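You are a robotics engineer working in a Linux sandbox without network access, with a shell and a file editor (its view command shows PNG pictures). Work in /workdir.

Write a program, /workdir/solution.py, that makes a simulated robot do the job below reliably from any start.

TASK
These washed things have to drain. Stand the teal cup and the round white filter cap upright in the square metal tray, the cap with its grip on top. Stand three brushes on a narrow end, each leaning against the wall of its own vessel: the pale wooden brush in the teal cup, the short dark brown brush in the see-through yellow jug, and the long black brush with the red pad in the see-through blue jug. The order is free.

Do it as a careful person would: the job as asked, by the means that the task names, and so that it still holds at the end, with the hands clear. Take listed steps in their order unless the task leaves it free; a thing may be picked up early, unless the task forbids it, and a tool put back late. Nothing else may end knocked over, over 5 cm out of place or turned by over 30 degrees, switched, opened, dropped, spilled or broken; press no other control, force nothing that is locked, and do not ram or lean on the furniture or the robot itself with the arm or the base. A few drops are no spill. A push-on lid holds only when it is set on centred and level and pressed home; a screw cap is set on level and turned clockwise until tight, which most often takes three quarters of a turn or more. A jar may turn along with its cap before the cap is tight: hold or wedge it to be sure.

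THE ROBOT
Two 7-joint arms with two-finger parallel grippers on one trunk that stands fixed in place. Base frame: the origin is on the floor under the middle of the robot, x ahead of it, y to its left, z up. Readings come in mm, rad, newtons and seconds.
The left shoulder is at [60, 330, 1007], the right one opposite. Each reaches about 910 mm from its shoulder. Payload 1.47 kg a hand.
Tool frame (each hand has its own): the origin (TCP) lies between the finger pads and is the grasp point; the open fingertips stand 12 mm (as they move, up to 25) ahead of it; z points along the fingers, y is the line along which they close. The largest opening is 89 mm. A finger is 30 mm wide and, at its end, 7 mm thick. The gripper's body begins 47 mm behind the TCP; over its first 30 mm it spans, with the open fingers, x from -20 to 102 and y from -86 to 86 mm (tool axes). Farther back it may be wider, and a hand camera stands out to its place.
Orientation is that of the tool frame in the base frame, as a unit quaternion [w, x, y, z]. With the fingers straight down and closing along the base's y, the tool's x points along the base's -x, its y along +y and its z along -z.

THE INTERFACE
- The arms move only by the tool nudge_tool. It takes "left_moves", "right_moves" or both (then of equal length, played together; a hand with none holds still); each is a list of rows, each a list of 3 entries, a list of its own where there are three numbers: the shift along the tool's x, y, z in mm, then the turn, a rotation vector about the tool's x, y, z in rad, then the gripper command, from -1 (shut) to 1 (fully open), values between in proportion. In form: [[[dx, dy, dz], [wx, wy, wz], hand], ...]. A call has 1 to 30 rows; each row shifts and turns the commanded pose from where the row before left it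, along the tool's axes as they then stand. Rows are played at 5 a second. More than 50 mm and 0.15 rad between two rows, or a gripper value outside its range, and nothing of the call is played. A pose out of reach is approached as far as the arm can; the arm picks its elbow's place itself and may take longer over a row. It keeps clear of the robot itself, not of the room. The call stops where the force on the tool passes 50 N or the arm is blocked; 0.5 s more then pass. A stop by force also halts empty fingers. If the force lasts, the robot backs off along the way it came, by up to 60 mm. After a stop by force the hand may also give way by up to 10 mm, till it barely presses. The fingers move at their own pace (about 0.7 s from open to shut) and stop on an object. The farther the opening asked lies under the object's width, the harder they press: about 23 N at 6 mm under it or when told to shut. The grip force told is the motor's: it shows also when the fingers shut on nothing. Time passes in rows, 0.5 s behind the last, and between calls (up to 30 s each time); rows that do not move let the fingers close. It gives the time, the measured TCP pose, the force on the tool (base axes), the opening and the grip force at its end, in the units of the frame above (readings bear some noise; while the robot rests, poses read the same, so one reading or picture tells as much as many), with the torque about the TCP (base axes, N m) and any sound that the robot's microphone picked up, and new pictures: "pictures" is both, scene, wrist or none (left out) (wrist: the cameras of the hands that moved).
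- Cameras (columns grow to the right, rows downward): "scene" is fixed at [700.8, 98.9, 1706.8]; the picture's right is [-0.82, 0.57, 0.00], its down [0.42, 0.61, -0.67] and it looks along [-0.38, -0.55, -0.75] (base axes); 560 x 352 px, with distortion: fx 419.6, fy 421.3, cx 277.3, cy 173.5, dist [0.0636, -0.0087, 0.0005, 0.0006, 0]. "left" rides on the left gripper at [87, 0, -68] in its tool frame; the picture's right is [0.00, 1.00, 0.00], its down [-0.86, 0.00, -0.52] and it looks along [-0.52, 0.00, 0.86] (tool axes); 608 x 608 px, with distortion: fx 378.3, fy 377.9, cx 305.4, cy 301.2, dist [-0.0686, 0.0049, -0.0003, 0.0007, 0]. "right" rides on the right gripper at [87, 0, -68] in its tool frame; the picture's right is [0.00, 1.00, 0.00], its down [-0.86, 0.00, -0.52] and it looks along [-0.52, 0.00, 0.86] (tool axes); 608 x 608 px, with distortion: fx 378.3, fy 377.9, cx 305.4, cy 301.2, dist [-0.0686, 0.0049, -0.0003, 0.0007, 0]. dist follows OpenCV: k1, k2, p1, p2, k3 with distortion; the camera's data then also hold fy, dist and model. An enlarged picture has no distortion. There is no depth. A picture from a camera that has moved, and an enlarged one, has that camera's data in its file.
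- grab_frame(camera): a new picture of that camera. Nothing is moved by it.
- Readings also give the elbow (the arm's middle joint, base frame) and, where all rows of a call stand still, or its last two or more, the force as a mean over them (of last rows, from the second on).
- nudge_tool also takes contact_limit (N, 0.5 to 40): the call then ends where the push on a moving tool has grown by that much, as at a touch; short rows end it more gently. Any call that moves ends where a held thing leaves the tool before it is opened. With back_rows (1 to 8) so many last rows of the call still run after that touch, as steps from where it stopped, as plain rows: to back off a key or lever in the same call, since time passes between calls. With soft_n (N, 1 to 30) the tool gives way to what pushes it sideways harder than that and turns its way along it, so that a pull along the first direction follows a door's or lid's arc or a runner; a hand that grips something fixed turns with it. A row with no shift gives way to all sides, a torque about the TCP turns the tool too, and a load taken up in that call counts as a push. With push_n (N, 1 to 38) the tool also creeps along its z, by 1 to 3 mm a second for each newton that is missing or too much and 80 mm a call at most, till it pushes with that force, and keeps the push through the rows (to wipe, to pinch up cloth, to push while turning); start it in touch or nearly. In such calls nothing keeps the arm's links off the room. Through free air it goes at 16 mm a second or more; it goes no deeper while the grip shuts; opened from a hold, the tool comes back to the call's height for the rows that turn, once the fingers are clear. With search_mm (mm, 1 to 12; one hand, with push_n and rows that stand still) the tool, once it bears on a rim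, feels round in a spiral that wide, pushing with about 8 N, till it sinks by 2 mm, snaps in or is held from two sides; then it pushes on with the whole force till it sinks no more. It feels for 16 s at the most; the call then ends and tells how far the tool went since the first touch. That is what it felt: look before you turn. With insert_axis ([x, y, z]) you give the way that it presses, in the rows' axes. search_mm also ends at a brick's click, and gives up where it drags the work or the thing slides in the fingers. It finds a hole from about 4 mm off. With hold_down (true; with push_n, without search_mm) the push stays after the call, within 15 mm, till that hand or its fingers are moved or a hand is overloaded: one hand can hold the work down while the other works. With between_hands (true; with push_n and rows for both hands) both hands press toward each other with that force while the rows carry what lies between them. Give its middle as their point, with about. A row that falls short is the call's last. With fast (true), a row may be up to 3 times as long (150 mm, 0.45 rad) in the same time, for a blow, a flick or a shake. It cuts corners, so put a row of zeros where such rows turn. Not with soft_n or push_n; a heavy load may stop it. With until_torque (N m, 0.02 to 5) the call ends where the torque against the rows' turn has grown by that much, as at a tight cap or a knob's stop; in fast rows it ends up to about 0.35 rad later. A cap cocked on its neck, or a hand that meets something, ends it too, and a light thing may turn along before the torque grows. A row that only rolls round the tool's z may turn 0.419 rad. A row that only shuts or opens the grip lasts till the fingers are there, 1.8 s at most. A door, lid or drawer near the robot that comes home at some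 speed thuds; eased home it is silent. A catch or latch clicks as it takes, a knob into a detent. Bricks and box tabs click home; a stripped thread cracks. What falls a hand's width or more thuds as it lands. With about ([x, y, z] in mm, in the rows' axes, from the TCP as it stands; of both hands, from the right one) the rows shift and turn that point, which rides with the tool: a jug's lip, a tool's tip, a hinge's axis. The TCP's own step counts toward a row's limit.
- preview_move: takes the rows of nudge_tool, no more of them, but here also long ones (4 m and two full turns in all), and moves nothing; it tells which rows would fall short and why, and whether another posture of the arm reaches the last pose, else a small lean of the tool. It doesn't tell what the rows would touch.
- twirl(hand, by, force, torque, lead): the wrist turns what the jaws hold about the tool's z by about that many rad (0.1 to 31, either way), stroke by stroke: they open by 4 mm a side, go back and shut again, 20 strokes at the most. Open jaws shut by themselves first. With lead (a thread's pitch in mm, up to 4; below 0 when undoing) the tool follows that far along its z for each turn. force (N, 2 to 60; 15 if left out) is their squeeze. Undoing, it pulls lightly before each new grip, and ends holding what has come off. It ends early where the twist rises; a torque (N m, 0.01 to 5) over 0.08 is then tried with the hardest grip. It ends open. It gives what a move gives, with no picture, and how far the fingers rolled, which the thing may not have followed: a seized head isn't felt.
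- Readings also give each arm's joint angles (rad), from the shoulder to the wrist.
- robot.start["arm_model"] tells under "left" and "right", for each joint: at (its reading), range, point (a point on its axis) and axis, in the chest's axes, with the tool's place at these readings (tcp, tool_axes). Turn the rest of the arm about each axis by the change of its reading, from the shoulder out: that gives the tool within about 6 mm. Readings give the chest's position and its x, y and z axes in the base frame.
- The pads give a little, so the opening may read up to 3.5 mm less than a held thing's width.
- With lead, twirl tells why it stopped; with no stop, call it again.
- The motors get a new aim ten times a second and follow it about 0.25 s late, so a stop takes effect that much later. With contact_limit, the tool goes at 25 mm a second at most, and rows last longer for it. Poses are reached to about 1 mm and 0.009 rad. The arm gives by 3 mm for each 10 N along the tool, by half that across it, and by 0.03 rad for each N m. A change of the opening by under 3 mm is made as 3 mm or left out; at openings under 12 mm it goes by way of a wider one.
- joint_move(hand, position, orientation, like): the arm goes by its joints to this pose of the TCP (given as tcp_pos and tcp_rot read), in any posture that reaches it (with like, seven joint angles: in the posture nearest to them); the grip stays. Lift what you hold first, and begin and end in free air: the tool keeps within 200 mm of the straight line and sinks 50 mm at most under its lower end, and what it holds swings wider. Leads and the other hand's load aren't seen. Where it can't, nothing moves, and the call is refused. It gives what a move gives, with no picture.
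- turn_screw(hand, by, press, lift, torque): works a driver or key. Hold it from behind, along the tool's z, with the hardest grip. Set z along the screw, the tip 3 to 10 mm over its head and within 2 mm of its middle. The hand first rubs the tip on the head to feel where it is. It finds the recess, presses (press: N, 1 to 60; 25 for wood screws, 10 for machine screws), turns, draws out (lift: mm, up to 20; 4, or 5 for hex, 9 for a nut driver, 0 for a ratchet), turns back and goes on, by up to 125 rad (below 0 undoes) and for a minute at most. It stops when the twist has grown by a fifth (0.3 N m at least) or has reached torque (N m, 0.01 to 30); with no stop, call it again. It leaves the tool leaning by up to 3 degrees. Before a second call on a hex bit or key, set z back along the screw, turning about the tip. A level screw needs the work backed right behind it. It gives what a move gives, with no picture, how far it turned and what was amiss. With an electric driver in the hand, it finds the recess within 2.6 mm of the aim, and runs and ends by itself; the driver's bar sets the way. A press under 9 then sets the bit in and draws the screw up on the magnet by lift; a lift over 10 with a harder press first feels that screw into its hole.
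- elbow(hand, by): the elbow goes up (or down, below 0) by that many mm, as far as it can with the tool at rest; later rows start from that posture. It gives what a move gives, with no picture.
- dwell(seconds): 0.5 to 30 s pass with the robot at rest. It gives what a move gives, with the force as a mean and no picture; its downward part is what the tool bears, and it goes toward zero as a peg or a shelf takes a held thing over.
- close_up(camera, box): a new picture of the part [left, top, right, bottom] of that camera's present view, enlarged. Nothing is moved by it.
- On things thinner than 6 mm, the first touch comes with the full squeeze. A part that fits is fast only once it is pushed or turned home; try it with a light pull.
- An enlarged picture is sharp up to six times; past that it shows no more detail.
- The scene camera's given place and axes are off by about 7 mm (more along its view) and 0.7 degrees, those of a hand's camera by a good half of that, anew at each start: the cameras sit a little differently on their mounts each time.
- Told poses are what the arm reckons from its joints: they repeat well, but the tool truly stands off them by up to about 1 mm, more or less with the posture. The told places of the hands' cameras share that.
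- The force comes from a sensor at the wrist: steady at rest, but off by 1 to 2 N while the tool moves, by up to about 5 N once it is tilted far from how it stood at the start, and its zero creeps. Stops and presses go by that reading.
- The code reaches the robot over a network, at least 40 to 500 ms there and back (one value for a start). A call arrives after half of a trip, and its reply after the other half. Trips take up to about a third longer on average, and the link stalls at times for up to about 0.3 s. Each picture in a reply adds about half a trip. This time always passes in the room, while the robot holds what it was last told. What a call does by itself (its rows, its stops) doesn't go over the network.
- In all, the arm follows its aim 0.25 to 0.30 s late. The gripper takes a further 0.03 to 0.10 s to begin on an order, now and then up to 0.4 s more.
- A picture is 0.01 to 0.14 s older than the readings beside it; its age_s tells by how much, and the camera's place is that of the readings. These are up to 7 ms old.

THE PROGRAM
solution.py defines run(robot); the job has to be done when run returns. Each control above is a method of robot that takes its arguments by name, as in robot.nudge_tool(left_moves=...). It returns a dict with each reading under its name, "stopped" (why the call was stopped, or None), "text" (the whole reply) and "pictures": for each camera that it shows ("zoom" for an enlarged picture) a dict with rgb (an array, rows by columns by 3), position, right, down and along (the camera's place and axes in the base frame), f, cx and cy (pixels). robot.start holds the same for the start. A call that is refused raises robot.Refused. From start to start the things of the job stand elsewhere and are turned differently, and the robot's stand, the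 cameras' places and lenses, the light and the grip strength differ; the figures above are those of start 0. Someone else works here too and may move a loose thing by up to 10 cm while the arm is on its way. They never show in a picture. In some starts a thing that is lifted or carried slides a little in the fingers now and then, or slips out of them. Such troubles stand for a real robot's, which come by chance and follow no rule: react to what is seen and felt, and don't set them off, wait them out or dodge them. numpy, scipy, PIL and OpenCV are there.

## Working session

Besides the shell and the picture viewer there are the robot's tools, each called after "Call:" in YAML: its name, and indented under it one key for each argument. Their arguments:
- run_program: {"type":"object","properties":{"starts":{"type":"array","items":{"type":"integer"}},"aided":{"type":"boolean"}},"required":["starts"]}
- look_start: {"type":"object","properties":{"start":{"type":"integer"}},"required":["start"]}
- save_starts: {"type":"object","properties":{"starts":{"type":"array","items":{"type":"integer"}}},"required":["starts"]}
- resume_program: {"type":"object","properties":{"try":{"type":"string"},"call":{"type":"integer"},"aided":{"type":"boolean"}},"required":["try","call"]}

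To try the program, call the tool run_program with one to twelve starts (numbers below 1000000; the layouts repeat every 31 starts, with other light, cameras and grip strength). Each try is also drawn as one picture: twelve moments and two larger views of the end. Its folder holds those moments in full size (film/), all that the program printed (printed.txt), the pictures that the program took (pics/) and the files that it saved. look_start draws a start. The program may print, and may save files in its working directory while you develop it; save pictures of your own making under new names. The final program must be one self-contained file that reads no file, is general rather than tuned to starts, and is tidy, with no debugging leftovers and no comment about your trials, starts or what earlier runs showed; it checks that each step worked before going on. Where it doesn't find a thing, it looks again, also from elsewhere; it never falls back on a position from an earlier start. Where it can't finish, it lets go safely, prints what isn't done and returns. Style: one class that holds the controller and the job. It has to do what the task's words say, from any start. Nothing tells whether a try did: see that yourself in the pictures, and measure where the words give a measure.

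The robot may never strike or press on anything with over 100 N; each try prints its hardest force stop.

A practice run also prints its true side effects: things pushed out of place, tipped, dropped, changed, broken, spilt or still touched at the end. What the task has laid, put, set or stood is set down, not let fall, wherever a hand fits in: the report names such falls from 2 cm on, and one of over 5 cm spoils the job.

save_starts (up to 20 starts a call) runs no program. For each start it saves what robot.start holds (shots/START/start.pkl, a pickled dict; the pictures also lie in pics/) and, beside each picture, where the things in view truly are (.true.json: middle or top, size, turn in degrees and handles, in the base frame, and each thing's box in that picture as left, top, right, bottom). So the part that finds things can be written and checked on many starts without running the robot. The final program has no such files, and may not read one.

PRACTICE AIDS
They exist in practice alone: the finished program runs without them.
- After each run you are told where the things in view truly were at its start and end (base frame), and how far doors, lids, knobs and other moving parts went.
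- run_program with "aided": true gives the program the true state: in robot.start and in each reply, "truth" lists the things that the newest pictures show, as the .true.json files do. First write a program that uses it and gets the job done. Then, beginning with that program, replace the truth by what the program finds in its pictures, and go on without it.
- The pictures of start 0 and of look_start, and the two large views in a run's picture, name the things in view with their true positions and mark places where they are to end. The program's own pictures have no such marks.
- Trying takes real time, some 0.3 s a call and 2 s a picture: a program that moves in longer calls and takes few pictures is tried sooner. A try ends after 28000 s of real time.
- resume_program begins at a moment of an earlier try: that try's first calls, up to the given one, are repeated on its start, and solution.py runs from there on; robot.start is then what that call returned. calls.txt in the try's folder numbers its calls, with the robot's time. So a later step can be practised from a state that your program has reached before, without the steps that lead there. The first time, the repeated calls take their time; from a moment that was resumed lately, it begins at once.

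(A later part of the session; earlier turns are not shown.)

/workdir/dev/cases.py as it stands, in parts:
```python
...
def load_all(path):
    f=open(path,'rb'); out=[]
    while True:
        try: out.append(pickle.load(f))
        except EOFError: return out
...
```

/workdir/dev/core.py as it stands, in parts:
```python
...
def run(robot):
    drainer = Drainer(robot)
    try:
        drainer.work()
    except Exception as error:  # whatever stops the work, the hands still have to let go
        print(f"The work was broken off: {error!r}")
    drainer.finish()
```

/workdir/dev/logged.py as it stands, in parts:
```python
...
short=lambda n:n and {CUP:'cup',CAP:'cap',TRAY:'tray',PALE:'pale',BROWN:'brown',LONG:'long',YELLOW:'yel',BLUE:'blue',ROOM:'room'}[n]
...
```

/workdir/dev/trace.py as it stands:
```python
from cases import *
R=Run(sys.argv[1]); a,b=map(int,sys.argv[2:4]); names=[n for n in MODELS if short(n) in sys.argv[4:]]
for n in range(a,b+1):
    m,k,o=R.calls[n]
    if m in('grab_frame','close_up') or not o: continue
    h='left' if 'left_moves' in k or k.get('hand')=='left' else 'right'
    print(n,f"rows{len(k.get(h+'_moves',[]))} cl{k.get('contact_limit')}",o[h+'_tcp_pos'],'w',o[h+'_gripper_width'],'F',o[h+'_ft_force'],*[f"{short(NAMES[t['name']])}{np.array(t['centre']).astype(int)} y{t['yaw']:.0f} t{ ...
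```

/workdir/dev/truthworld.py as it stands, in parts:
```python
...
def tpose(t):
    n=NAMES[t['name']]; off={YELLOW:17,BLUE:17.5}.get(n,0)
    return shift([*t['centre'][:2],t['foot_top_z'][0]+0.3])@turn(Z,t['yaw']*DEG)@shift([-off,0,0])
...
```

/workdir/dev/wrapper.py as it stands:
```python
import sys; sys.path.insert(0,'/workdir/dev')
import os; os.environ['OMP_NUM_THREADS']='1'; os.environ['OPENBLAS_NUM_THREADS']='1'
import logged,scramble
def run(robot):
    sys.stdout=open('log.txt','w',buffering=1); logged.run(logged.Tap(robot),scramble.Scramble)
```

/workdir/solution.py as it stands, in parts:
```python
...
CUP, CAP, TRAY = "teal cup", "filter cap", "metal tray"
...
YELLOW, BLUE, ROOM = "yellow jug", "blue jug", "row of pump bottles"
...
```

Call:
run_program:
  starts: [1000,1004,1006,1010,1016,1017,1027,1028]

```text
start 1000: the program ran to its end; ended at 438 s after 216 calls; force stops 0; side effects: none; picture: runs/021_start1000/film.png
truly, at the start (base frame, mm): clothes brush middle [540.0, -94.0, 902.0], turned 90.0 degrees; catch jug middle [788.0, 0.0, 949.0], turned -85.0 degrees; suede brush middle [613.0, 53.0, 912.0], turned 93.0 degrees; measuring jug middle [766.0, 179.0, 941.0], turned -42.0 degrees; steam water cup middle [650.0, -107.0, 924.0], turned 0.0 degrees; steel tray middle [771.0, -323.0, 914.0], turned -76.0 degrees; pump filter middle [576.0, -341.0, 910.0], turned 80.0 degrees; collar brush middle [570.0, -267.0, 912.0], turned 0.0 degrees
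truly, at the end (base frame, mm): clothes brush middle [759.0, 35.0, 1016.0], turned 154.0 degrees; catch jug middle [788.0, 2.0, 949.0], turned -84.0 degrees; suede brush middle [757.0, 193.0, 943.0], turned 18.0 degrees; measuring jug middle [766.0, 178.0, 941.0], turned -42.0 degrees; steam water cup middle [749.0, -342.0, 928.0], turned -75.0 degrees; steel tray middle [771.0, -323.0, 914.0], turned -76.0 degrees; pump filter middle [811.0, -256.0, 914.0], turned 14.0 degrees; collar brush middle [765.0, -338.0, 958.0], turned -164.0 degrees
truly, parts that move: detergent pump slides from 0 (shut) to 18 (open) mm: -0 at the start, -0 to -0 on the way, -0 at the end; softener pump slides from 0 (shut) to 18 (open) mm: -0 at the start, -0 to -0 on the way, -0 at the end; water distiller switch turns from -7 (shut) to 7 (open) degrees: -7 at the start, -7 to -7 on the way, -7 at the end; water distiller head turns from 0 (shut) to 100 (open) degrees: -0 at the start, -0 to -0 on the way, -0 at the end; dial turns from 0 (shut) to 355 (open) degrees: 0 at the start, 0 to 0 on the way, 0 at the end; oxy bleach pump slides from 0 (shut) to 18 (open) mm: -0 at the start, -0 to -0 on the way, -0 at the end; top rag chest drawer slides from 0 (shut) to 475 (open) mm: 0 at the start, 0 to 0 on the way, 0 at the end; second rag chest drawer slides from 0 (shut) to 475 (open) mm: 0 at the start, 0 to 0 on the way, 0 at the end

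start 1004: the program ran to its end; ended at 526 s after 244 calls; force stops 0; side effects: none; picture: runs/021_start1004/film.png
truly, at the start (base frame, mm): clothes brush middle [603.0, -13.0, 917.0], turned 96.0 degrees; catch jug middle [870.0, 73.0, 964.0], turned -167.0 degrees; suede brush middle [707.0, 104.0, 927.0], turned -118.0 degrees; measuring jug middle [785.0, 251.0, 956.0], turned -141.0 degrees; steam water cup middle [713.0, -13.0, 939.0], turned 6.0 degrees; steel tray middle [854.0, -226.0, 929.0], turned -160.0 degrees; pump filter middle [651.0, -265.0, 925.0], turned 178.0 degrees; collar brush middle [621.0, -182.0, 927.0], turned -4.0 degrees
truly, at the end (base frame, mm): clothes brush middle [856.0, 70.0, 1031.0], turned -167.0 degrees; catch jug middle [870.0, 73.0, 964.0], turned -167.0 degrees; suede brush middle [806.0, 267.0, 959.0], turned 24.0 degrees; measuring jug middle [785.0, 251.0, 956.0], turned -141.0 degrees; steam water cup middle [836.0, -204.0, 943.0], turned 6.0 degrees; steel tray middle [854.0, -226.0, 929.0], turned -160.0 degrees; pump filter middle [821.0, -298.0, 929.0], turned -159.0 degrees; collar brush middle [874.0, -200.0, 973.0], turned -173.0 degrees; denim patch middle [410.0, -607.0, 908.0], its own corners [[352.0, -690.0, 907.0], [488.0, -663.0, 909.0], [466.0, -528.0, 908.0], [331.0, -554.0, 909.0]], 100% lying open
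truly, parts that move: detergent pump slides from 0 (shut) to 18 (open) mm: -0 at the start, -0 to -0 on the way, -0 at the end; softener pump slides from 0 (shut) to 18 (open) mm: -0 at the start, -0 to -0 on the way, -0 at the end; water distiller switch turns from -7 (shut) to 7 (open) degrees: -7 at the start, -7 to -7 on the way, -7 at the end; water distiller head turns from 0 (shut) to 100 (open) degrees: -0 at the start, -0 to -0 on the way, -0 at the end; dial turns from 0 (shut) to 355 (open) degrees: 0 at the start, 0 to 0 on the way, 0 at the end; oxy bleach pump slides from 0 (shut) to 18 (open) mm: -0 at the start, -0 to -0 on the way, -0 at the end; top rag chest drawer slides from 0 (shut) to 475 (open) mm: 0 at the start, 0 to 0 on the way, 0 at the end; second rag chest drawer slides from 0 (shut) to 475 (open) mm: 0 at the start, 0 to 0 on the way, 0 at the end

start 1006: the program ran to its end; ended at 501 s after 248 calls; force stops 0; side effects: none; picture: runs/021_start1006/film.png
truly, at the start (base frame, mm): clothes brush middle [555.0, -12.0, 909.0], turned 93.0 degrees; catch jug middle [822.0, 10.0, 956.0], turned 3.0 degrees; suede brush middle [670.0, 101.0, 920.0], turned -49.0 degrees; measuring jug middle [724.0, 300.0, 949.0], turned 39.0 degrees; steam water cup middle [666.0, -19.0, 932.0], turned 3.0 degrees; steel tray middle [794.0, -193.0, 921.0], turned 3.0 degrees; pump filter middle [645.0, -268.0, 918.0], turned -71.0 degrees; collar brush middle [538.0, -232.0, 920.0], turned 102.0 degrees
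truly, at the end (base frame, mm): clothes brush middle [773.0, -3.0, 1024.0], turned -152.0 degrees; catch jug middle [820.0, 11.0, 956.0], turned -2.0 degrees; suede brush middle [716.0, 291.0, 951.0], turned -156.0 degrees; measuring jug middle [724.0, 300.0, 949.0], turned 39.0 degrees; steam water cup middle [795.0, -178.0, 936.0], turned -43.0 degrees; steel tray middle [794.0, -193.0, 921.0], turned 3.0 degrees; pump filter middle [744.0, -252.0, 922.0], turned 3.0 degrees; collar brush middle [806.0, -166.0, 965.0], turned 47.0 degrees; denim patch middle [326.0, -593.0, 900.0], its own corners [[264.0, -672.0, 900.0], [400.0, -654.0, 901.0], [387.0, -517.0, 900.0], [251.0, -535.0, 902.0]], 100% lying open
truly, parts that move: dial turns from 0 (shut) to 355 (open) degrees: 0 at the start, 0 to 0 on the way, 0 at the end; detergent pump slides from 0 (shut) to 18 (open) mm: -0 at the start, -0 to -0 on the way, -0 at the end; softener pump slides from 0 (shut) to 18 (open) mm: -0 at the start, -0 to -0 on the way, -0 at the end; water distiller switch turns from -7 (shut) to 7 (open) degrees: -7 at the start, -7 to -7 on the way, -7 at the end; water distiller head turns from 0 (shut) to 100 (open) degrees: -0 at the start, -0 to -0 on the way, -0 at the end; oxy bleach pump slides from 0 (shut) to 18 (open) mm: -0 at the start, -0 to -0 on the way, -0 at the end; top rag chest drawer slides from 0 (shut) to 475 (open) mm: 0 at the start, 0 to 0 on the way, 0 at the end; second rag chest drawer slides from 0 (shut) to 475 (open) mm: 0 at the start, 0 to 0 on the way, 0 at the end

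start 1010: the program ran to its end; ended at 573 s after 287 calls; force stops 0; side effects: none; picture: runs/021_start1010/film.png
truly, at the start (base frame, mm): clothes brush middle [391.0, 339.0, 914.0], turned 134.0 degrees; catch jug middle [532.0, 603.0, 961.0], turned 147.0 degrees; suede brush middle [371.0, 507.0, 924.0], turned 15.0 degrees; measuring jug middle [318.0, 676.0, 953.0], turned -18.0 degrees; steam water cup middle [478.0, 406.0, 936.0], turned 44.0 degrees; steel tray middle [690.0, 361.0, 926.0], turned 44.0 degrees; pump filter middle [533.0, 145.0, 922.0], turned 123.0 degrees; collar brush middle [573.0, 236.0, 924.0], turned 144.0 degrees
truly, at the end (base frame, mm): clothes brush middle [539.0, 559.0, 1028.0], turned -106.0 degrees; catch jug middle [532.0, 602.0, 961.0], turned 145.0 degrees; suede brush middle [302.0, 698.0, 956.0], turned -101.0 degrees; measuring jug middle [319.0, 687.0, 953.0], turned -10.0 degrees; steam water cup middle [672.0, 361.0, 940.0], turned -91.0 degrees; steel tray middle [690.0, 361.0, 926.0], turned 44.0 degrees; pump filter middle [757.0, 351.0, 926.0], turned 134.0 degrees; collar brush middle [689.0, 361.0, 970.0], turned -1.0 degrees; label printer tape lid middle [482.0, -516.0, 1007.0], turned to -0.0 degrees (shut 0.0, open 100.0); label printer word dial middle [454.0, -413.0, 937.0], turned to 0.0 degrees (shut 0.0, open 180.0); label printer print button middle [404.0, -544.0, 981.0], slid to -0.0 (shut 0.0, open 2.0); label printer middle [449.0, -543.0, 953.0], turned -136.0 degrees
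truly, parts that move: dial turns from 0 (shut) to 355 (open) degrees: 0 at the start, 0 to 0 on the way, 0 at the end; softener pump slides from 0 (shut) to 18 (open) mm: -0 at the start, -0 to -0 on the way, -0 at the end; oxy bleach pump slides from 0 (shut) to 18 (open) mm: -0 at the start, -0 to -0 on the way, -0 at the end; detergent pump slides from 0 (shut) to 18 (open) mm: -0 at the start, -0 to -0 on the way, -0 at the end; water distiller switch turns from -7 (shut) to 7 (open) degrees: -7 at the start, -7 to -7 on the way, -7 at the end; water distiller head turns from 0 (shut) to 100 (open) degrees: -0 at the start, -0 to -0 on the way, -0 at the end; top rag chest drawer slides from 0 (shut) to 475 (open) mm: 0 at the start, 0 to 0 on the way, 0 at the end; second rag chest drawer slides from 0 (shut) to 475 (open) mm: 0 at the start, 0 to 0 on the way, 0 at the end

start 1016: the program ran to its end; ended at 421 s after 203 calls; force stops 0; side effects: none; picture: runs/021_start1016/film.png
truly, at the start (base frame, mm): clothes brush middle [442.0, -355.0, 904.0], turned 52.0 degrees; catch jug middle [675.0, -478.0, 951.0], turned -38.0 degrees; suede brush middle [573.0, -343.0, 914.0], turned -73.0 degrees; measuring jug middle [791.0, -218.0, 943.0], turned -38.0 degrees; steam water cup middle [521.0, -433.0, 926.0], turned -38.0 degrees; steel tray middle [481.0, -686.0, 916.0], turned 47.0 degrees; pump filter middle [343.0, -599.0, 912.0], turned -161.0 degrees; collar brush middle [359.0, -510.0, 914.0], turned -38.0 degrees
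truly, at the end (base frame, mm): clothes brush middle [684.0, -484.0, 1019.0], turned -36.0 degrees; catch jug middle [675.0, -478.0, 951.0], turned -38.0 degrees; suede brush middle [786.0, -205.0, 946.0], turned -173.0 degrees; measuring jug middle [793.0, -216.0, 943.0], turned -44.0 degrees; steam water cup middle [454.0, -680.0, 930.0], turned -133.0 degrees; steel tray middle [481.0, -686.0, 916.0], turned 47.0 degrees; pump filter middle [561.0, -685.0, 916.0], turned -73.0 degrees; collar brush middle [465.0, -692.0, 960.0], turned -43.0 degrees
truly, parts that move: water distiller switch turns from -7 (shut) to 7 (open) degrees: -7 at the start, -7 to -7 on the way, -7 at the end; water distiller head turns from 0 (shut) to 100 (open) degrees: -0 at the start, -0 to -0 on the way, -0 at the end; dial turns from 0 (shut) to 355 (open) degrees: 0 at the start, 0 to 0 on the way, 0 at the end; softener pump slides from 0 (shut) to 18 (open) mm: -0 at the start, -0 to -0 on the way, -0 at the end; detergent pump slides from 0 (shut) to 18 (open) mm: -0 at the start, -0 to -0 on the way, -0 at the end; oxy bleach pump slides from 0 (shut) to 18 (open) mm: -0 at the start, -0 to -0 on the way, -0 at the end; top rag chest drawer slides from 0 (shut) to 475 (open) mm: 0 at the start, 0 to 0 on the way, 0 at the end; second rag chest drawer slides from 0 (shut) to 475 (open) mm: 0 at the start, 0 to 0 on the way, 0 at the end

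start 1017: the program ran to its end; ended at 505 s after 246 calls; force stops 0; side effects: none; picture: runs/021_start1017/film.png
truly, at the start (base frame, mm): clothes brush middle [552.0, -81.0, 903.0], turned 89.0 degrees; catch jug middle [799.0, 37.0, 950.0], turned -86.0 degrees; suede brush middle [684.0, 73.0, 913.0], turned -60.0 degrees; measuring jug middle [718.0, 209.0, 942.0], turned -33.0 degrees; steam water cup middle [661.0, -95.0, 925.0], turned -1.0 degrees; steel tray middle [778.0, -277.0, 915.0], turned -1.0 degrees; pump filter middle [587.0, -344.0, 911.0], turned -1.0 degrees; collar brush middle [546.0, -257.0, 913.0], turned 13.0 degrees
truly, at the end (base frame, mm): clothes brush middle [767.0, 44.0, 1017.0], turned -161.0 degrees; catch jug middle [799.0, 37.0, 950.0], turned -86.0 degrees; suede brush middle [709.0, 221.0, 945.0], turned -169.0 degrees; measuring jug middle [718.0, 209.0, 942.0], turned -33.0 degrees; steam water cup middle [753.0, -264.0, 929.0], turned -92.0 degrees; steel tray middle [778.0, -277.0, 915.0], turned -1.0 degrees; pump filter middle [837.0, -225.0, 915.0], turned -1.0 degrees; collar brush middle [770.0, -264.0, 959.0], turned -179.0 degrees
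truly, parts that move: detergent pump slides from 0 (shut) to 18 (open) mm: -0 at the start, -0 to -0 on the way, -0 at the end; softener pump slides from 0 (shut) to 18 (open) mm: -0 at the start, -0 to -0 on the way, -0 at the end; water distiller switch turns from -7 (shut) to 7 (open) degrees: -7 at the start, -7 to -7 on the way, -7 at the end; dial turns from 0 (shut) to 355 (open) degrees: 0 at the start, 0 to 0 on the way, 0 at the end; oxy bleach pump slides from 0 (shut) to 18 (open) mm: -0 at the start, -0 to -0 on the way, -0 at the end; water distiller head turns from 0 (shut) to 100 (open) degrees: -0 at the start, -0 to -0 on the way, -0 at the end; top rag chest drawer slides from 0 (shut) to 475 (open) mm: 0 at the start, 0 to 0 on the way, 0 at the end; second rag chest drawer slides from 0 (shut) to 475 (open) mm: 0 at the start, 0 to 0 on the way, 0 at the end

start 1027: the program ran to its end; ended at 528 s after 231 calls; force stops 0; side effects: none; picture: runs/021_start1027/film.png
truly, at the start (base frame, mm): clothes brush middle [535.0, 8.0, 914.0], turned 87.0 degrees; catch jug middle [838.0, 66.0, 961.0], turned -52.0 degrees; suede brush middle [666.0, 132.0, 925.0], turned -124.0 degrees; measuring jug middle [736.0, 308.0, 954.0], turned 113.0 degrees; steam water cup middle [680.0, -14.0, 937.0], turned 95.0 degrees; steel tray middle [801.0, -231.0, 926.0], turned 170.0 degrees; pump filter middle [546.0, -253.0, 923.0], turned 18.0 degrees; collar brush middle [598.0, -187.0, 925.0], turned -1.0 degrees
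truly, at the end (base frame, mm): clothes brush middle [794.0, 95.0, 1028.0], turned 158.0 degrees; catch jug middle [835.0, 67.0, 961.0], turned -54.0 degrees; suede brush middle [746.0, 285.0, 956.0], turned -41.0 degrees; measuring jug middle [736.0, 307.0, 954.0], turned 112.0 degrees; steam water cup middle [778.0, -214.0, 941.0], turned 80.0 degrees; steel tray middle [801.0, -231.0, 926.0], turned 170.0 degrees; pump filter middle [847.0, -296.0, 927.0], turned -10.0 degrees; collar brush middle [794.0, -219.0, 970.0], turned 170.0 degrees; denim patch middle [304.0, -579.0, 905.0], its own corners [[237.0, -654.0, 905.0], [374.0, -645.0, 906.0], [370.0, -508.0, 905.0], [233.0, -516.0, 907.0]], 100% lying open; descaling vinegar bottle cap middle [591.0, -667.0, 1104.0], turned -151.0 degrees
truly, parts that move: dial turns from 0 (shut) to 355 (open) degrees: 0 at the start, 0 to 0 on the way, 0 at the end; detergent pump slides from 0 (shut) to 18 (open) mm: -0 at the start, -0 to -0 on the way, -0 at the end; softener pump slides from 0 (shut) to 18 (open) mm: -0 at the start, -0 to -0 on the way, -0 at the end; water distiller switch turns from -7 (shut) to 7 (open) degrees: -7 at the start, -7 to -7 on the way, -7 at the end; oxy bleach pump slides from 0 (shut) to 18 (open) mm: -0 at the start, -0 to -0 on the way, -0 at the end; top rag chest drawer slides from 0 (shut) to 475 (open) mm: 0 at the start, 0 to 0 on the way, 0 at the end; water distiller head turns from 0 (shut) to 100 (open) degrees: -0 at the start, -0 to -0 on the way, -0 at the end

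start 1028: the program ran to its end; ended at 498 s after 248 calls; force stops 0; side effects: none; picture: runs/021_start1028/film.png
truly, at the start (base frame, mm): clothes brush middle [611.0, -2.0, 912.0], turned 97.0 degrees; catch jug middle [883.0, 86.0, 959.0], turned -104.0 degrees; suede brush middle [675.0, 105.0, 922.0], turned 78.0 degrees; measuring jug middle [720.0, 273.0, 951.0], turned -58.0 degrees; steam water cup middle [722.0, -2.0, 934.0], turned 7.0 degrees; steel tray middle [862.0, -220.0, 924.0], turned 1.0 degrees; pump filter middle [652.0, -247.0, 920.0], turned -175.0 degrees; collar brush middle [661.0, -170.0, 922.0], turned 7.0 degrees
truly, at the end (base frame, mm): clothes brush middle [857.0, 99.0, 1026.0], turned -168.0 degrees; catch jug middle [883.0, 86.0, 959.0], turned -104.0 degrees; suede brush middle [720.0, 301.0, 953.0], turned 36.0 degrees; measuring jug middle [722.0, 281.0, 951.0], turned -68.0 degrees; steam water cup middle [843.0, -194.0, 938.0], turned -11.0 degrees; steel tray middle [862.0, -220.0, 924.0], turned 1.0 degrees; pump filter middle [806.0, -276.0, 924.0], turned -179.0 degrees; collar brush middle [838.0, -211.0, 968.0], turned 78.0 degrees; denim patch middle [423.0, -598.0, 903.0], its own corners [[366.0, -681.0, 902.0], [501.0, -654.0, 904.0], [478.0, -518.0, 903.0], [344.0, -546.0, 904.0]], 100% lying open; label printer word dial middle [206.0, -638.0, 935.0], turned to 0.0 degrees (shut 0.0, open 180.0)
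truly, parts that move: label printer word dial turns from 0 (shut) to 180 (open) degrees: 0 at the start, 0 to 0 on the way, 0 at the end; detergent pump slides from 0 (shut) to 18 (open) mm: -0 at the start, -0 to -0 on the way, -0 at the end; softener pump slides from 0 (shut) to 18 (open) mm: -0 at the start, -0 to -0 on the way, -0 at the end; water distiller switch turns from -7 (shut) to 7 (open) degrees: -7 at the start, -7 to -7 on the way, -7 at the end; dial turns from 0 (shut) to 355 (open) degrees: 0 at the start, 0 to 0 on the way, 0 at the end; oxy bleach pump slides from 0 (shut) to 18 (open) mm: -0 at the start, -0 to -0 on the way, -0 at the end; top rag chest drawer slides from 0 (shut) to 475 (open) mm: 0 at the start, 0 to 0 on the way, 0 at the end; water distiller head turns from 0 (shut) to 100 (open) degrees: -0 at the start, -0 to -0 on the way, -0 at the end
```

```bash
cd /workdir && cat runs/021_start*/printed.txt; head -c 600 runs/021_start1010/calls.txt; cat > dev/ends.py <<'E'
"""Montage of the last close looks (tray, yellow, blue) of each run."""
import sys,glob,cv2,numpy as np,os
rows=[]
for f in sys.argv[1:]:
    P=[p for p in sorted(glob.glob(f+'/pics/*.png')) if 'left' in p or 'right' in p][-6:]; row=[]
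    for k,p in enumerate(P):
        r=150 if k<2 else 110 if k<4 else 170
        im=cv2.imread(p)[304-r:304+r,304-r:304+r]; row.append((255*(cv2.resize(im,(220,220),interpolation=cv2.INTER_AREA)/255.)**.7).astype('u1'))
    row=np.hstack(row); cv2.putText(row,f.split('start')[-1],(4,18),0,.6,(0,255,255),2); rows.append(row)
cv2.imwrite('/workdir/viz/ends.png',np.vstack(rows))
E
python dev/ends.py runs/021_start*
```

```text
1 7.0 s nudge_tool
2 8.0 s nudge_tool
3 14.7 s nudge_tool
4 15.7 s nudge_tool
5 15.8 s grab_frame
6 16.5 s close_up
7 16.6 s close_up
8 16.7 s close_up
9 20.0 s nudge_tool
10 20.0 s grab_frame
11 22.5 s nudge_tool
12 22.6 s grab_frame
13 25.9 s nudge_tool
14 26.0 s grab_frame
15 29.1 s nudge_tool
16 33.3 s nudge_tool
17 33.3 s grab_frame
18 37.6 s nudge_tool
19 62.6 s nudge_tool
20 62.6 s grab_frame
21 69.5 s nudge_tool
22 70.6 s nudge_tool
23 70.6 s grab_frame
24 73.7 s nudge_tool
25 77.8 s nudge_tool
26 77.9 s grab_frame
27 80.8 s nudge_tool
28 80.9 s grab_frame
29 85.7 s nudge_tool
30 87.5 
```

View /workdir/viz/ends.png

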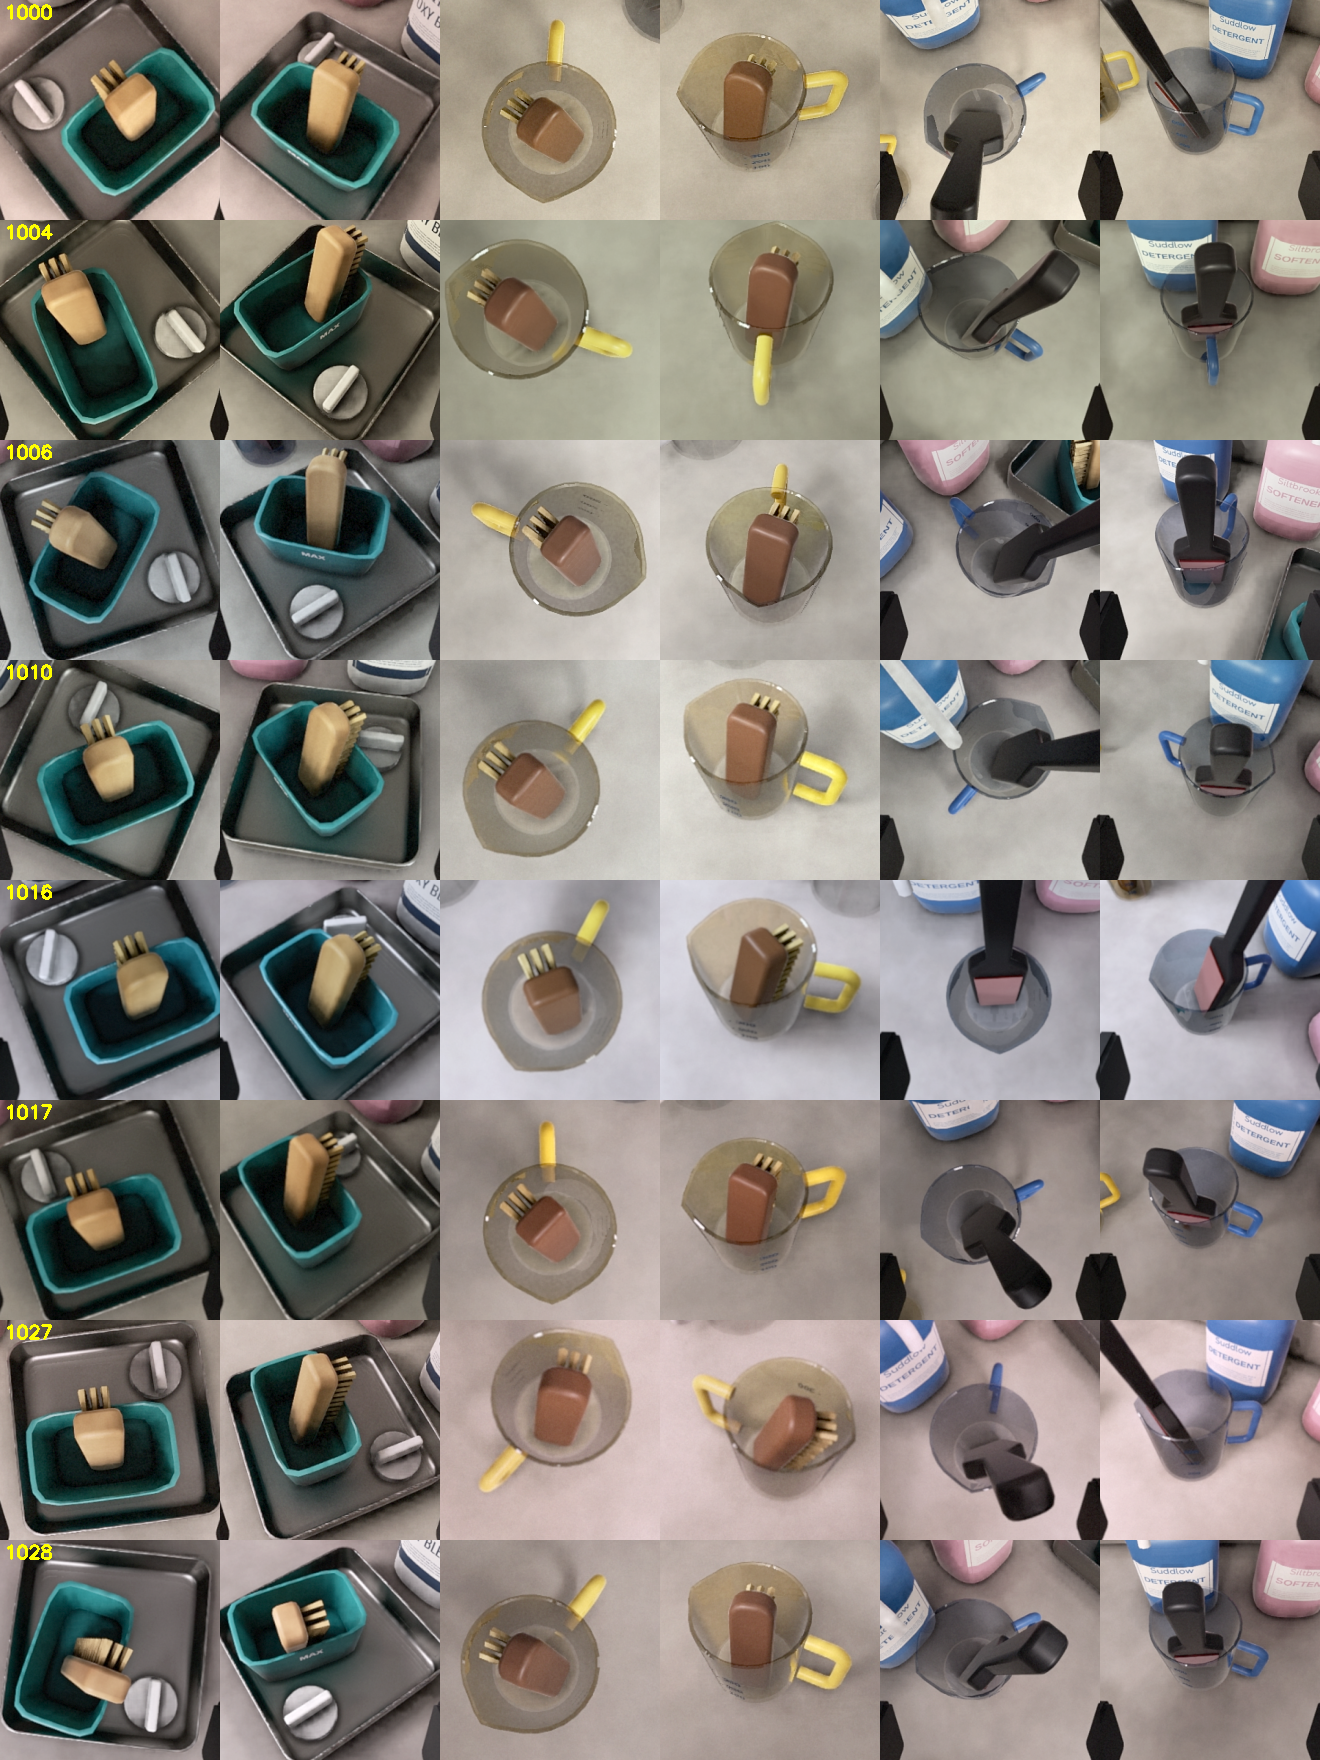

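```bash
cd /workdir && cp solution.py dev/final_v1.py && sed 's/,scramble.Scramble//' dev/wrapper.py > dev/wrapper_plain.py && cp dev/wrapper_plain.py solution.py && cat > dev/creep.py <<'E'
from cases import *
for r in sys.argv[1:]:
    C=load_all('/workdir/runs/'+r+'/calls.pkl'); last={}; out=[]
    for n,c in enumerate(C[1:],1):
        o=c[2]
        if not o: continue
        for t in o.get('truth',[]):
            x=NAMES.get(t['name'])
            if x in (YELLOW,BLUE,TRAY):
                v=np.r_[tpose(t)[:2,3],t['yaw'],t['tilt']]
                if x not in last: last[x]=v
                if abs(v-last[x]).max()>1.4: out.append(f"#{n}@{o.get('clock',0):.0f}s {short(x)}{(v-last[x]).round().astype(int).tolist()}"); last[x]=v
    print(r,*out[:24])
E
```

```text
(no output)
```

Call:
run_program:
  starts: [1010,1028,1016]
  aided: true

```text
start 1010: the program ran to its end; ended at 507 s after 258 calls; force stops 0; side effects: none; picture: runs/022_start1010/film.png
truly, at the start (base frame, mm): clothes brush middle [391.0, 339.0, 914.0], turned 134.0 degrees; catch jug middle [532.0, 603.0, 961.0], turned 147.0 degrees; suede brush middle [371.0, 507.0, 924.0], turned 15.0 degrees; measuring jug middle [318.0, 676.0, 953.0], turned -18.0 degrees; steam water cup middle [478.0, 406.0, 936.0], turned 44.0 degrees; steel tray middle [690.0, 361.0, 926.0], turned 44.0 degrees; pump filter middle [533.0, 145.0, 922.0], turned 123.0 degrees; collar brush middle [573.0, 236.0, 924.0], turned 144.0 degrees
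truly, at the end (base frame, mm): clothes brush middle [537.0, 559.0, 1028.0], turned -109.0 degrees; catch jug middle [532.0, 602.0, 961.0], turned 144.0 degrees; suede brush middle [294.0, 691.0, 955.0], turned -62.0 degrees; measuring jug middle [315.0, 679.0, 953.0], turned -17.0 degrees; steam water cup middle [673.0, 361.0, 940.0], turned -91.0 degrees; steel tray middle [690.0, 361.0, 926.0], turned 44.0 degrees; pump filter middle [758.0, 351.0, 926.0], turned 134.0 degrees; collar brush middle [690.0, 361.0, 969.0], turned -1.0 degrees; label printer tape lid middle [482.0, -516.0, 1007.0], turned to -0.0 degrees (shut 0.0, open 100.0); label printer word dial middle [454.0, -413.0, 937.0], turned to 0.0 degrees (shut 0.0, open 180.0); label printer print button middle [404.0, -544.0, 981.0], slid to -0.0 (shut 0.0, open 2.0); label printer middle [449.0, -543.0, 953.0], turned -136.0 degrees
truly, parts that move: dial turns from 0 (shut) to 355 (open) degrees: 0 at the start, 0 to 0 on the way, 0 at the end; softener pump slides from 0 (shut) to 18 (open) mm: -0 at the start, -0 to -0 on the way, -0 at the end; oxy bleach pump slides from 0 (shut) to 18 (open) mm: -0 at the start, -0 to -0 on the way, -0 at the end; detergent pump slides from 0 (shut) to 18 (open) mm: -0 at the start, -0 to -0 on the way, -0 at the end; water distiller switch turns from -7 (shut) to 7 (open) degrees: -7 at the start, -7 to -7 on the way, -7 at the end; water distiller head turns from 0 (shut) to 100 (open) degrees: -0 at the start, -0 to -0 on the way, -0 at the end; top rag chest drawer slides from 0 (shut) to 475 (open) mm: 0 at the start, 0 to 0 on the way, 0 at the end; second rag chest drawer slides from 0 (shut) to 475 (open) mm: 0 at the start, 0 to 0 on the way, 0 at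 the end

start 1028: the program ran to its end; ended at 496 s after 248 calls; force stops 0; side effects: none; picture: runs/022_start1028/film.png
truly, at the start (base frame, mm): clothes brush middle [611.0, -2.0, 912.0], turned 97.0 degrees; catch jug middle [883.0, 86.0, 959.0], turned -104.0 degrees; suede brush middle [675.0, 105.0, 922.0], turned 78.0 degrees; measuring jug middle [720.0, 273.0, 951.0], turned -58.0 degrees; steam water cup middle [722.0, -2.0, 934.0], turned 7.0 degrees; steel tray middle [862.0, -220.0, 924.0], turned 1.0 degrees; pump filter middle [652.0, -247.0, 920.0], turned -175.0 degrees; collar brush middle [661.0, -170.0, 922.0], turned 7.0 degrees
truly, at the end (base frame, mm): clothes brush middle [858.0, 97.0, 1026.0], turned -164.0 degrees; catch jug middle [884.0, 86.0, 959.0], turned -103.0 degrees; suede brush middle [720.0, 301.0, 953.0], turned 35.0 degrees; measuring jug middle [723.0, 280.0, 951.0], turned -71.0 degrees; steam water cup middle [844.0, -195.0, 938.0], turned -11.0 degrees; steel tray middle [862.0, -220.0, 924.0], turned 1.0 degrees; pump filter middle [807.0, -277.0, 924.0], turned -179.0 degrees; collar brush middle [839.0, -212.0, 968.0], turned 78.0 degrees; denim patch middle [423.0, -598.0, 903.0], its own corners [[366.0, -681.0, 902.0], [501.0, -654.0, 904.0], [478.0, -518.0, 903.0], [344.0, -546.0, 904.0]], 100% lying open; label printer word dial middle [206.0, -638.0, 935.0], turned to 0.0 degrees (shut 0.0, open 180.0)
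truly, parts that move: label printer word dial turns from 0 (shut) to 180 (open) degrees: 0 at the start, 0 to 0 on the way, 0 at the end; detergent pump slides from 0 (shut) to 18 (open) mm: -0 at the start, -0 to -0 on the way, -0 at the end; softener pump slides from 0 (shut) to 18 (open) mm: -0 at the start, -0 to -0 on the way, -0 at the end; water distiller switch turns from -7 (shut) to 7 (open) degrees: -7 at the start, -7 to -7 on the way, -7 at the end; dial turns from 0 (shut) to 355 (open) degrees: 0 at the start, 0 to 0 on the way, 0 at the end; oxy bleach pump slides from 0 (shut) to 18 (open) mm: -0 at the start, -0 to -0 on the way, -0 at the end; top rag chest drawer slides from 0 (shut) to 475 (open) mm: 0 at the start, 0 to 0 on the way, 0 at the end; water distiller head turns from 0 (shut) to 100 (open) degrees: -0 at the start, -0 to -0 on the way, -0 at the end

start 1016: the program ran to its end; ended at 454 s after 223 calls; force stops 0; side effects: none; picture: runs/022_start1016/film.png
truly, at the start (base frame, mm): clothes brush middle [442.0, -355.0, 904.0], turned 52.0 degrees; catch jug middle [675.0, -478.0, 951.0], turned -38.0 degrees; suede brush middle [573.0, -343.0, 914.0], turned -73.0 degrees; measuring jug middle [791.0, -218.0, 943.0], turned -38.0 degrees; steam water cup middle [521.0, -433.0, 926.0], turned -38.0 degrees; steel tray middle [481.0, -686.0, 916.0], turned 47.0 degrees; pump filter middle [343.0, -599.0, 912.0], turned -161.0 degrees; collar brush middle [359.0, -510.0, 914.0], turned -38.0 degrees
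truly, at the end (base frame, mm): clothes brush middle [684.0, -484.0, 1019.0], turned -37.0 degrees; catch jug middle [675.0, -478.0, 951.0], turned -38.0 degrees; suede brush middle [786.0, -204.0, 946.0], turned -173.0 degrees; measuring jug middle [793.0, -216.0, 943.0], turned -45.0 degrees; steam water cup middle [453.0, -680.0, 930.0], turned -133.0 degrees; steel tray middle [481.0, -686.0, 916.0], turned 47.0 degrees; pump filter middle [561.0, -685.0, 916.0], turned -73.0 degrees; collar brush middle [465.0, -691.0, 960.0], turned -43.0 degrees
truly, parts that move: water distiller switch turns from -7 (shut) to 7 (open) degrees: -7 at the start, -7 to -7 on the way, -7 at the end; water distiller head turns from 0 (shut) to 100 (open) degrees: -0 at the start, -0 to -0 on the way, -0 at the end; dial turns from 0 (shut) to 355 (open) degrees: 0 at the start, 0 to 0 on the way, 0 at the end; softener pump slides from 0 (shut) to 18 (open) mm: -0 at the start, -0 to -0 on the way, -0 at the end; detergent pump slides from 0 (shut) to 18 (open) mm: -0 at the start, -0 to -0 on the way, -0 at the end; oxy bleach pump slides from 0 (shut) to 18 (open) mm: -0 at the start, -0 to -0 on the way, -0 at the end; top rag chest drawer slides from 0 (shut) to 475 (open) mm: 0 at the start, 0 to 0 on the way, 0 at the end; second rag chest drawer slides from 0 (shut) to 475 (open) mm: 0 at the start, 0 to 0 on the way, 0 at the end
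```

```bash
cd /workdir/dev && python creep.py 022_start1010 022_start1028 022_start1016; for r in 1010 1028 1016; do sed -n '/PLAN brown .*yel/,/put brown/p' ../runs/022_start$r/log.txt | grep -E "PLAN|yel|grip|put" | cut -c1-100; done
```

```text
022_start1010 #143@290s blue[-1, -2, -3, 0] #226@439s yel[-2, 2, 1, 0]
022_start1028 #149@301s yel[0, 1, -2, 0] #150@306s yel[2, 4, -7, 0] #181@358s yel[3, 0, 0, 1] #182@364s yel[2, 3, -4, -1]
022_start1016 #138@292s yel[2, 2, -3, 0] #139@296s yel[2, 2, -4, 0]
#185 PLAN brown left ->yel cost 3.8 tilt 50 of brown
#193    grip 0 -> 35.9 27.9N
#208 PLAN brown left ->yel cost 4.4 tilt 50 of brown
#217    grip 0 -> 35.9 27.5N
#221    see yel ls m0.60 mv5.2 e(1,-1,1)
#225    see yel ls m0.57 mv5.7 e(-2,2,1)
#228    grip 41 -> 40.8 0.0N touch=True dz2.1
#229  inspect yel brown
#237    see yel sll m0.59 mv4.9 e(-0,2,1)
#237   put brown done
#124 PLAN brown left ->yel cost 6.3 tilt 40 of brown long
#132    grip 0 -> 35.9 27.7N
#136    see yel ls m0.48 mv3.4 e(-1,-2,2)
#140    see yel ls m0.54 mv5.1 e(-1,1,2)
#141   replan left ->yel cost 1.8 tilt 35
#144    see yel ls m0.48 mv5.0 e(-0,-2,2)
#148    see yel ls m0.54 rival0.54@37 mv5.7 e(1,0,2)
#151    grip 41 -> 41.3 0.0N touch=False dz-9.8
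#152  inspect yel brown
#161    see yel sll m0.55 mv11.5 e(1,-1,2)
#161   put brown NOT DONE
#164 PLAN brown left ->yel cost 4.5 tilt 20 of brown long
#172    grip 0 -> 36.3 27.9N
#176    see yel ls m0.52 mv3.0 e(1,-0,2)
#180    see yel ls m0.51 rival0.51@39 mv0.7 e(1,1,2)
#183    grip 45 -> 45.2 0.0N touch=False dz-7.7
#184  inspect yel brown
#192    see yel sll m0.53 mv2.9 e(-2,0,2)
#192   put brown done
#121 PLAN brown right ->yel cost 2.0 tilt 40 of brown long
#129    grip 0 -> 36.0 25.6N
#133    see yel rs m0.52 mv3.3 e(-2,1,0)
#137    see yel rs m0.54 mv5.7 e(1,2,0)
#140    grip 41 -> 41.2 0.0N touch=True dz0.8
#141  inspect yel brown
#149    see yel srr m0.54 mv10.0 e(0,2,0)
#149   put brown done
```

```bash
cd /workdir/dev && sed -n '/#133/,/#164/p' ../runs/022_start1028/log.txt | cut -c1-140; python trace.py 022_start1028 133 153 brown yel; python trace.py 022_start1016 132 142 brown yel;  sed -n '/#133/,/#140/p' ../runs/022_start1016/log.txt | cut -c1-140
```

```text
#133   take True
#136    see brown ls m0.24 rival0.30@15 mv0.8 e(-1,-2,-2) tilt 75/75
#136    load brown prior m0.20 e(-1,-2,-2) tilt 75/75 
#136    see yel ls m0.48 mv3.4 e(-1,-2,2)
#136    seat shift 3.0 w35.9
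#140    see brown ls m0.31 mv15.7 e(-0,-1,-15) tilt 79/75
#140    load brown prior m0.13 e(-1,-2,-2) tilt 75/75 APPLIED e(-0,-1,-15) tilt 79/75
#140    see yel ls m0.54 mv5.1 e(-1,1,2)
#140    seat shift 20.2 w35.9
#141   replan left ->yel cost 1.8 tilt 35
#144    see brown ls m0.31 mv0.8 e(-0,-2,-14) tilt 75/70
#144    load brown prior m0.30 e(-0,-2,-14) tilt 75/70 
#144    see yel ls m0.48 mv5.0 e(-0,-2,2)
#144    seat shift 5.3 w35.9
#148    see brown ls m0.30 mv0.7 e(-1,-2,-14) tilt 75/70
#148    load brown prior m0.29 e(-1,-2,-14) tilt 75/70 
#148    see yel ls m0.54 rival0.54@37 mv5.7 e(1,0,2)
#148    seat shift 6.6 w35.9
#151    grip 41 -> 41.3 0.0N touch=False dz-9.8
#152  inspect yel brown
#161    see yel sll m0.55 mv11.5 e(1,-1,2)
#161    see brown sll m0.52 rival0.56@7 mv8.4 e(0,-1,-8) tilt 72/70
#161   put brown NOT DONE
#164 PLAN brown left ->yel cost 4.5 tilt 20 of brown long
133 rows5 clNone [685.9, 153.9, 988.9] w 35.9 F [0.1, -0.2, -0.6] brown[675 105 968] y78 t0 yel[720 273 951] y-58 t0 
134 rows14 clNone [711.9, 295.9, 1129.7] w 35.9 F [-0.2, -0.1, -0.3] brown[ 715  302 1076] y65 t75 yel[720 273 951] y-58 t0 
137 rows1 clNone [712.2, 294.1, 1130.8] w 35.9 F [-0.2, 0.0, -0.2] brown[ 716  301 1077] y66 t75 yel[720 273 951] y-58 t0 
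138 rows13 cl5 [706.9, 283.1, 1024.2] w 35.9 F [-0.2, -0.2, -0.1] brown[710 289 970] y66 t75 yel[720 273 951] y-58 t0 
141 rows10 clNone [712.4, 295.0, 1129.8] w 35.9 F [-0.2, -0.1, -0.6] brown[ 716  301 1076] y66 t75 yel[720 273 951] y-58 t0 
142 rows3 clNone [713.5, 300.4, 1143.5] w 35.9 F [-0.2, -0.2, -0.4] brown[ 715  303 1089] y64 t70 yel[720 273 951] y-58 t0 
145 rows1 clNone [714.5, 297.6, 1142.8] w 35.9 F [0.0, -0.1, -0.2] brown[ 716  300 1088] y65 t70 yel[720 273 951] y-58 t0 
146 rows13 cl5 [708.7, 288.9, 1036.9] w 35.9 F [-0.4, -0.1, -0.6] brown[710 291 983] y65 t70 yel[720 273 951] y-58 t0 
149 rows5 clNone [714.3, 295.6, 1035.6] w 35.9 F [-0.4, -0.3, -0.5] brown[716 298 981] y62 t70 yel[719 274 951] y-60 t0 
150 rows24 cl3 [714.6, 294.7, 1012.2] w 35.9 F [-0.5, -0.2, -0.4] brown[717 297 958] y63 t70 yel[719 277 951] y-67 t0 
151 rows2 clNone [714.6, 294.7, 1012.3] w 41.3 F [-0.2, -0.1, 0.2] brown[717 298 953] y62 t70 yel[719 277 951] y-68 t0 
152 rows7 clNone [697.5, 263.9, 1061.4] w 41.3 F [-0.2, -0.1, 0.2] brown[717 298 953] y62 t70 yel[719 277 951] y-68 t0 
153 rows13 clNone [330.4, 332.0, 1232.1] w 41.3 F [0.1, -0.1, 0.3] brown[717 298 953] y62 t70 yel[719 277 951] y-68 t0 
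134 rows1 clNone [777.4, -206.8, 1110.0] w 36.0 F [-0.5, -0.3, -0.5] brown[ 788 -205 1067] y-171 t75 yel[ 791 -218  943] y-38 t0 
135 rows13 cl5 [767.8, -206.3, 1003.9] w 36.0 F [-0.4, 0.2, -0.5] brown[ 778 -205  960] y-171 t75 yel[ 791 -218  943] y-38 t0 
138 rows5 clNone [775.0, -205.5, 1001.3] w 36.0 F [-0.7, -0.1, -1.0] brown[ 786 -204  958] y-174 t75 yel[ 792 -217  943] y-41 t0 
139 rows23 cl3 [775.8, -205.2, 989.3] w 36.0 F [-0.2, 0.0, 0.6] brown[ 786 -204  946] y-174 t75 yel[ 793 -216  943] y-45 t0 STOP
140 rows2 clNone [775.8, -205.2, 989.2] w 41.2 F [-0.5, 0.2, 0.1] brown[ 786 -204  946] y-173 t75 yel[ 793 -216  943] y-45 t0 
141 rows8 clNone [738.0, -210.6, 1035.5] w 41.2 F [0.0, 0.0, -0.6] brown[ 786 -204  946] y-173 t75 yel[ 793 -216  943] y-45 t0 
142 rows14 clNone [330.3, -333.5, 1222.2] w 41.2 F [-0.1, 0.3, -0.1] brown[ 786 -204  946] y-173 t75 yel[ 793 -216  943] y-45 t0 
#133    see brown rs m0.29 rival0.32@11 mv0.8 e(-1,0,-1) tilt 76/75
#133    load brown prior m0.27 e(-1,0,-2) tilt 75/75 
#133    see yel rs m0.52 mv3.3 e(-2,1,0)
#133    seat shift 4.6 w36.0
#137    see brown rs m0.25 rival0.28@13 mv0.8 e(-2,1,-1) tilt 75/75
#137    load brown prior m0.24 e(-2,1,-1) tilt 75/75 
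#137    see yel rs m0.54 mv5.7 e(1,2,0)
#137    seat shift 6.5 w36.0
#140    grip 41 -> 41.2 0.0N touch=True dz0.8
```

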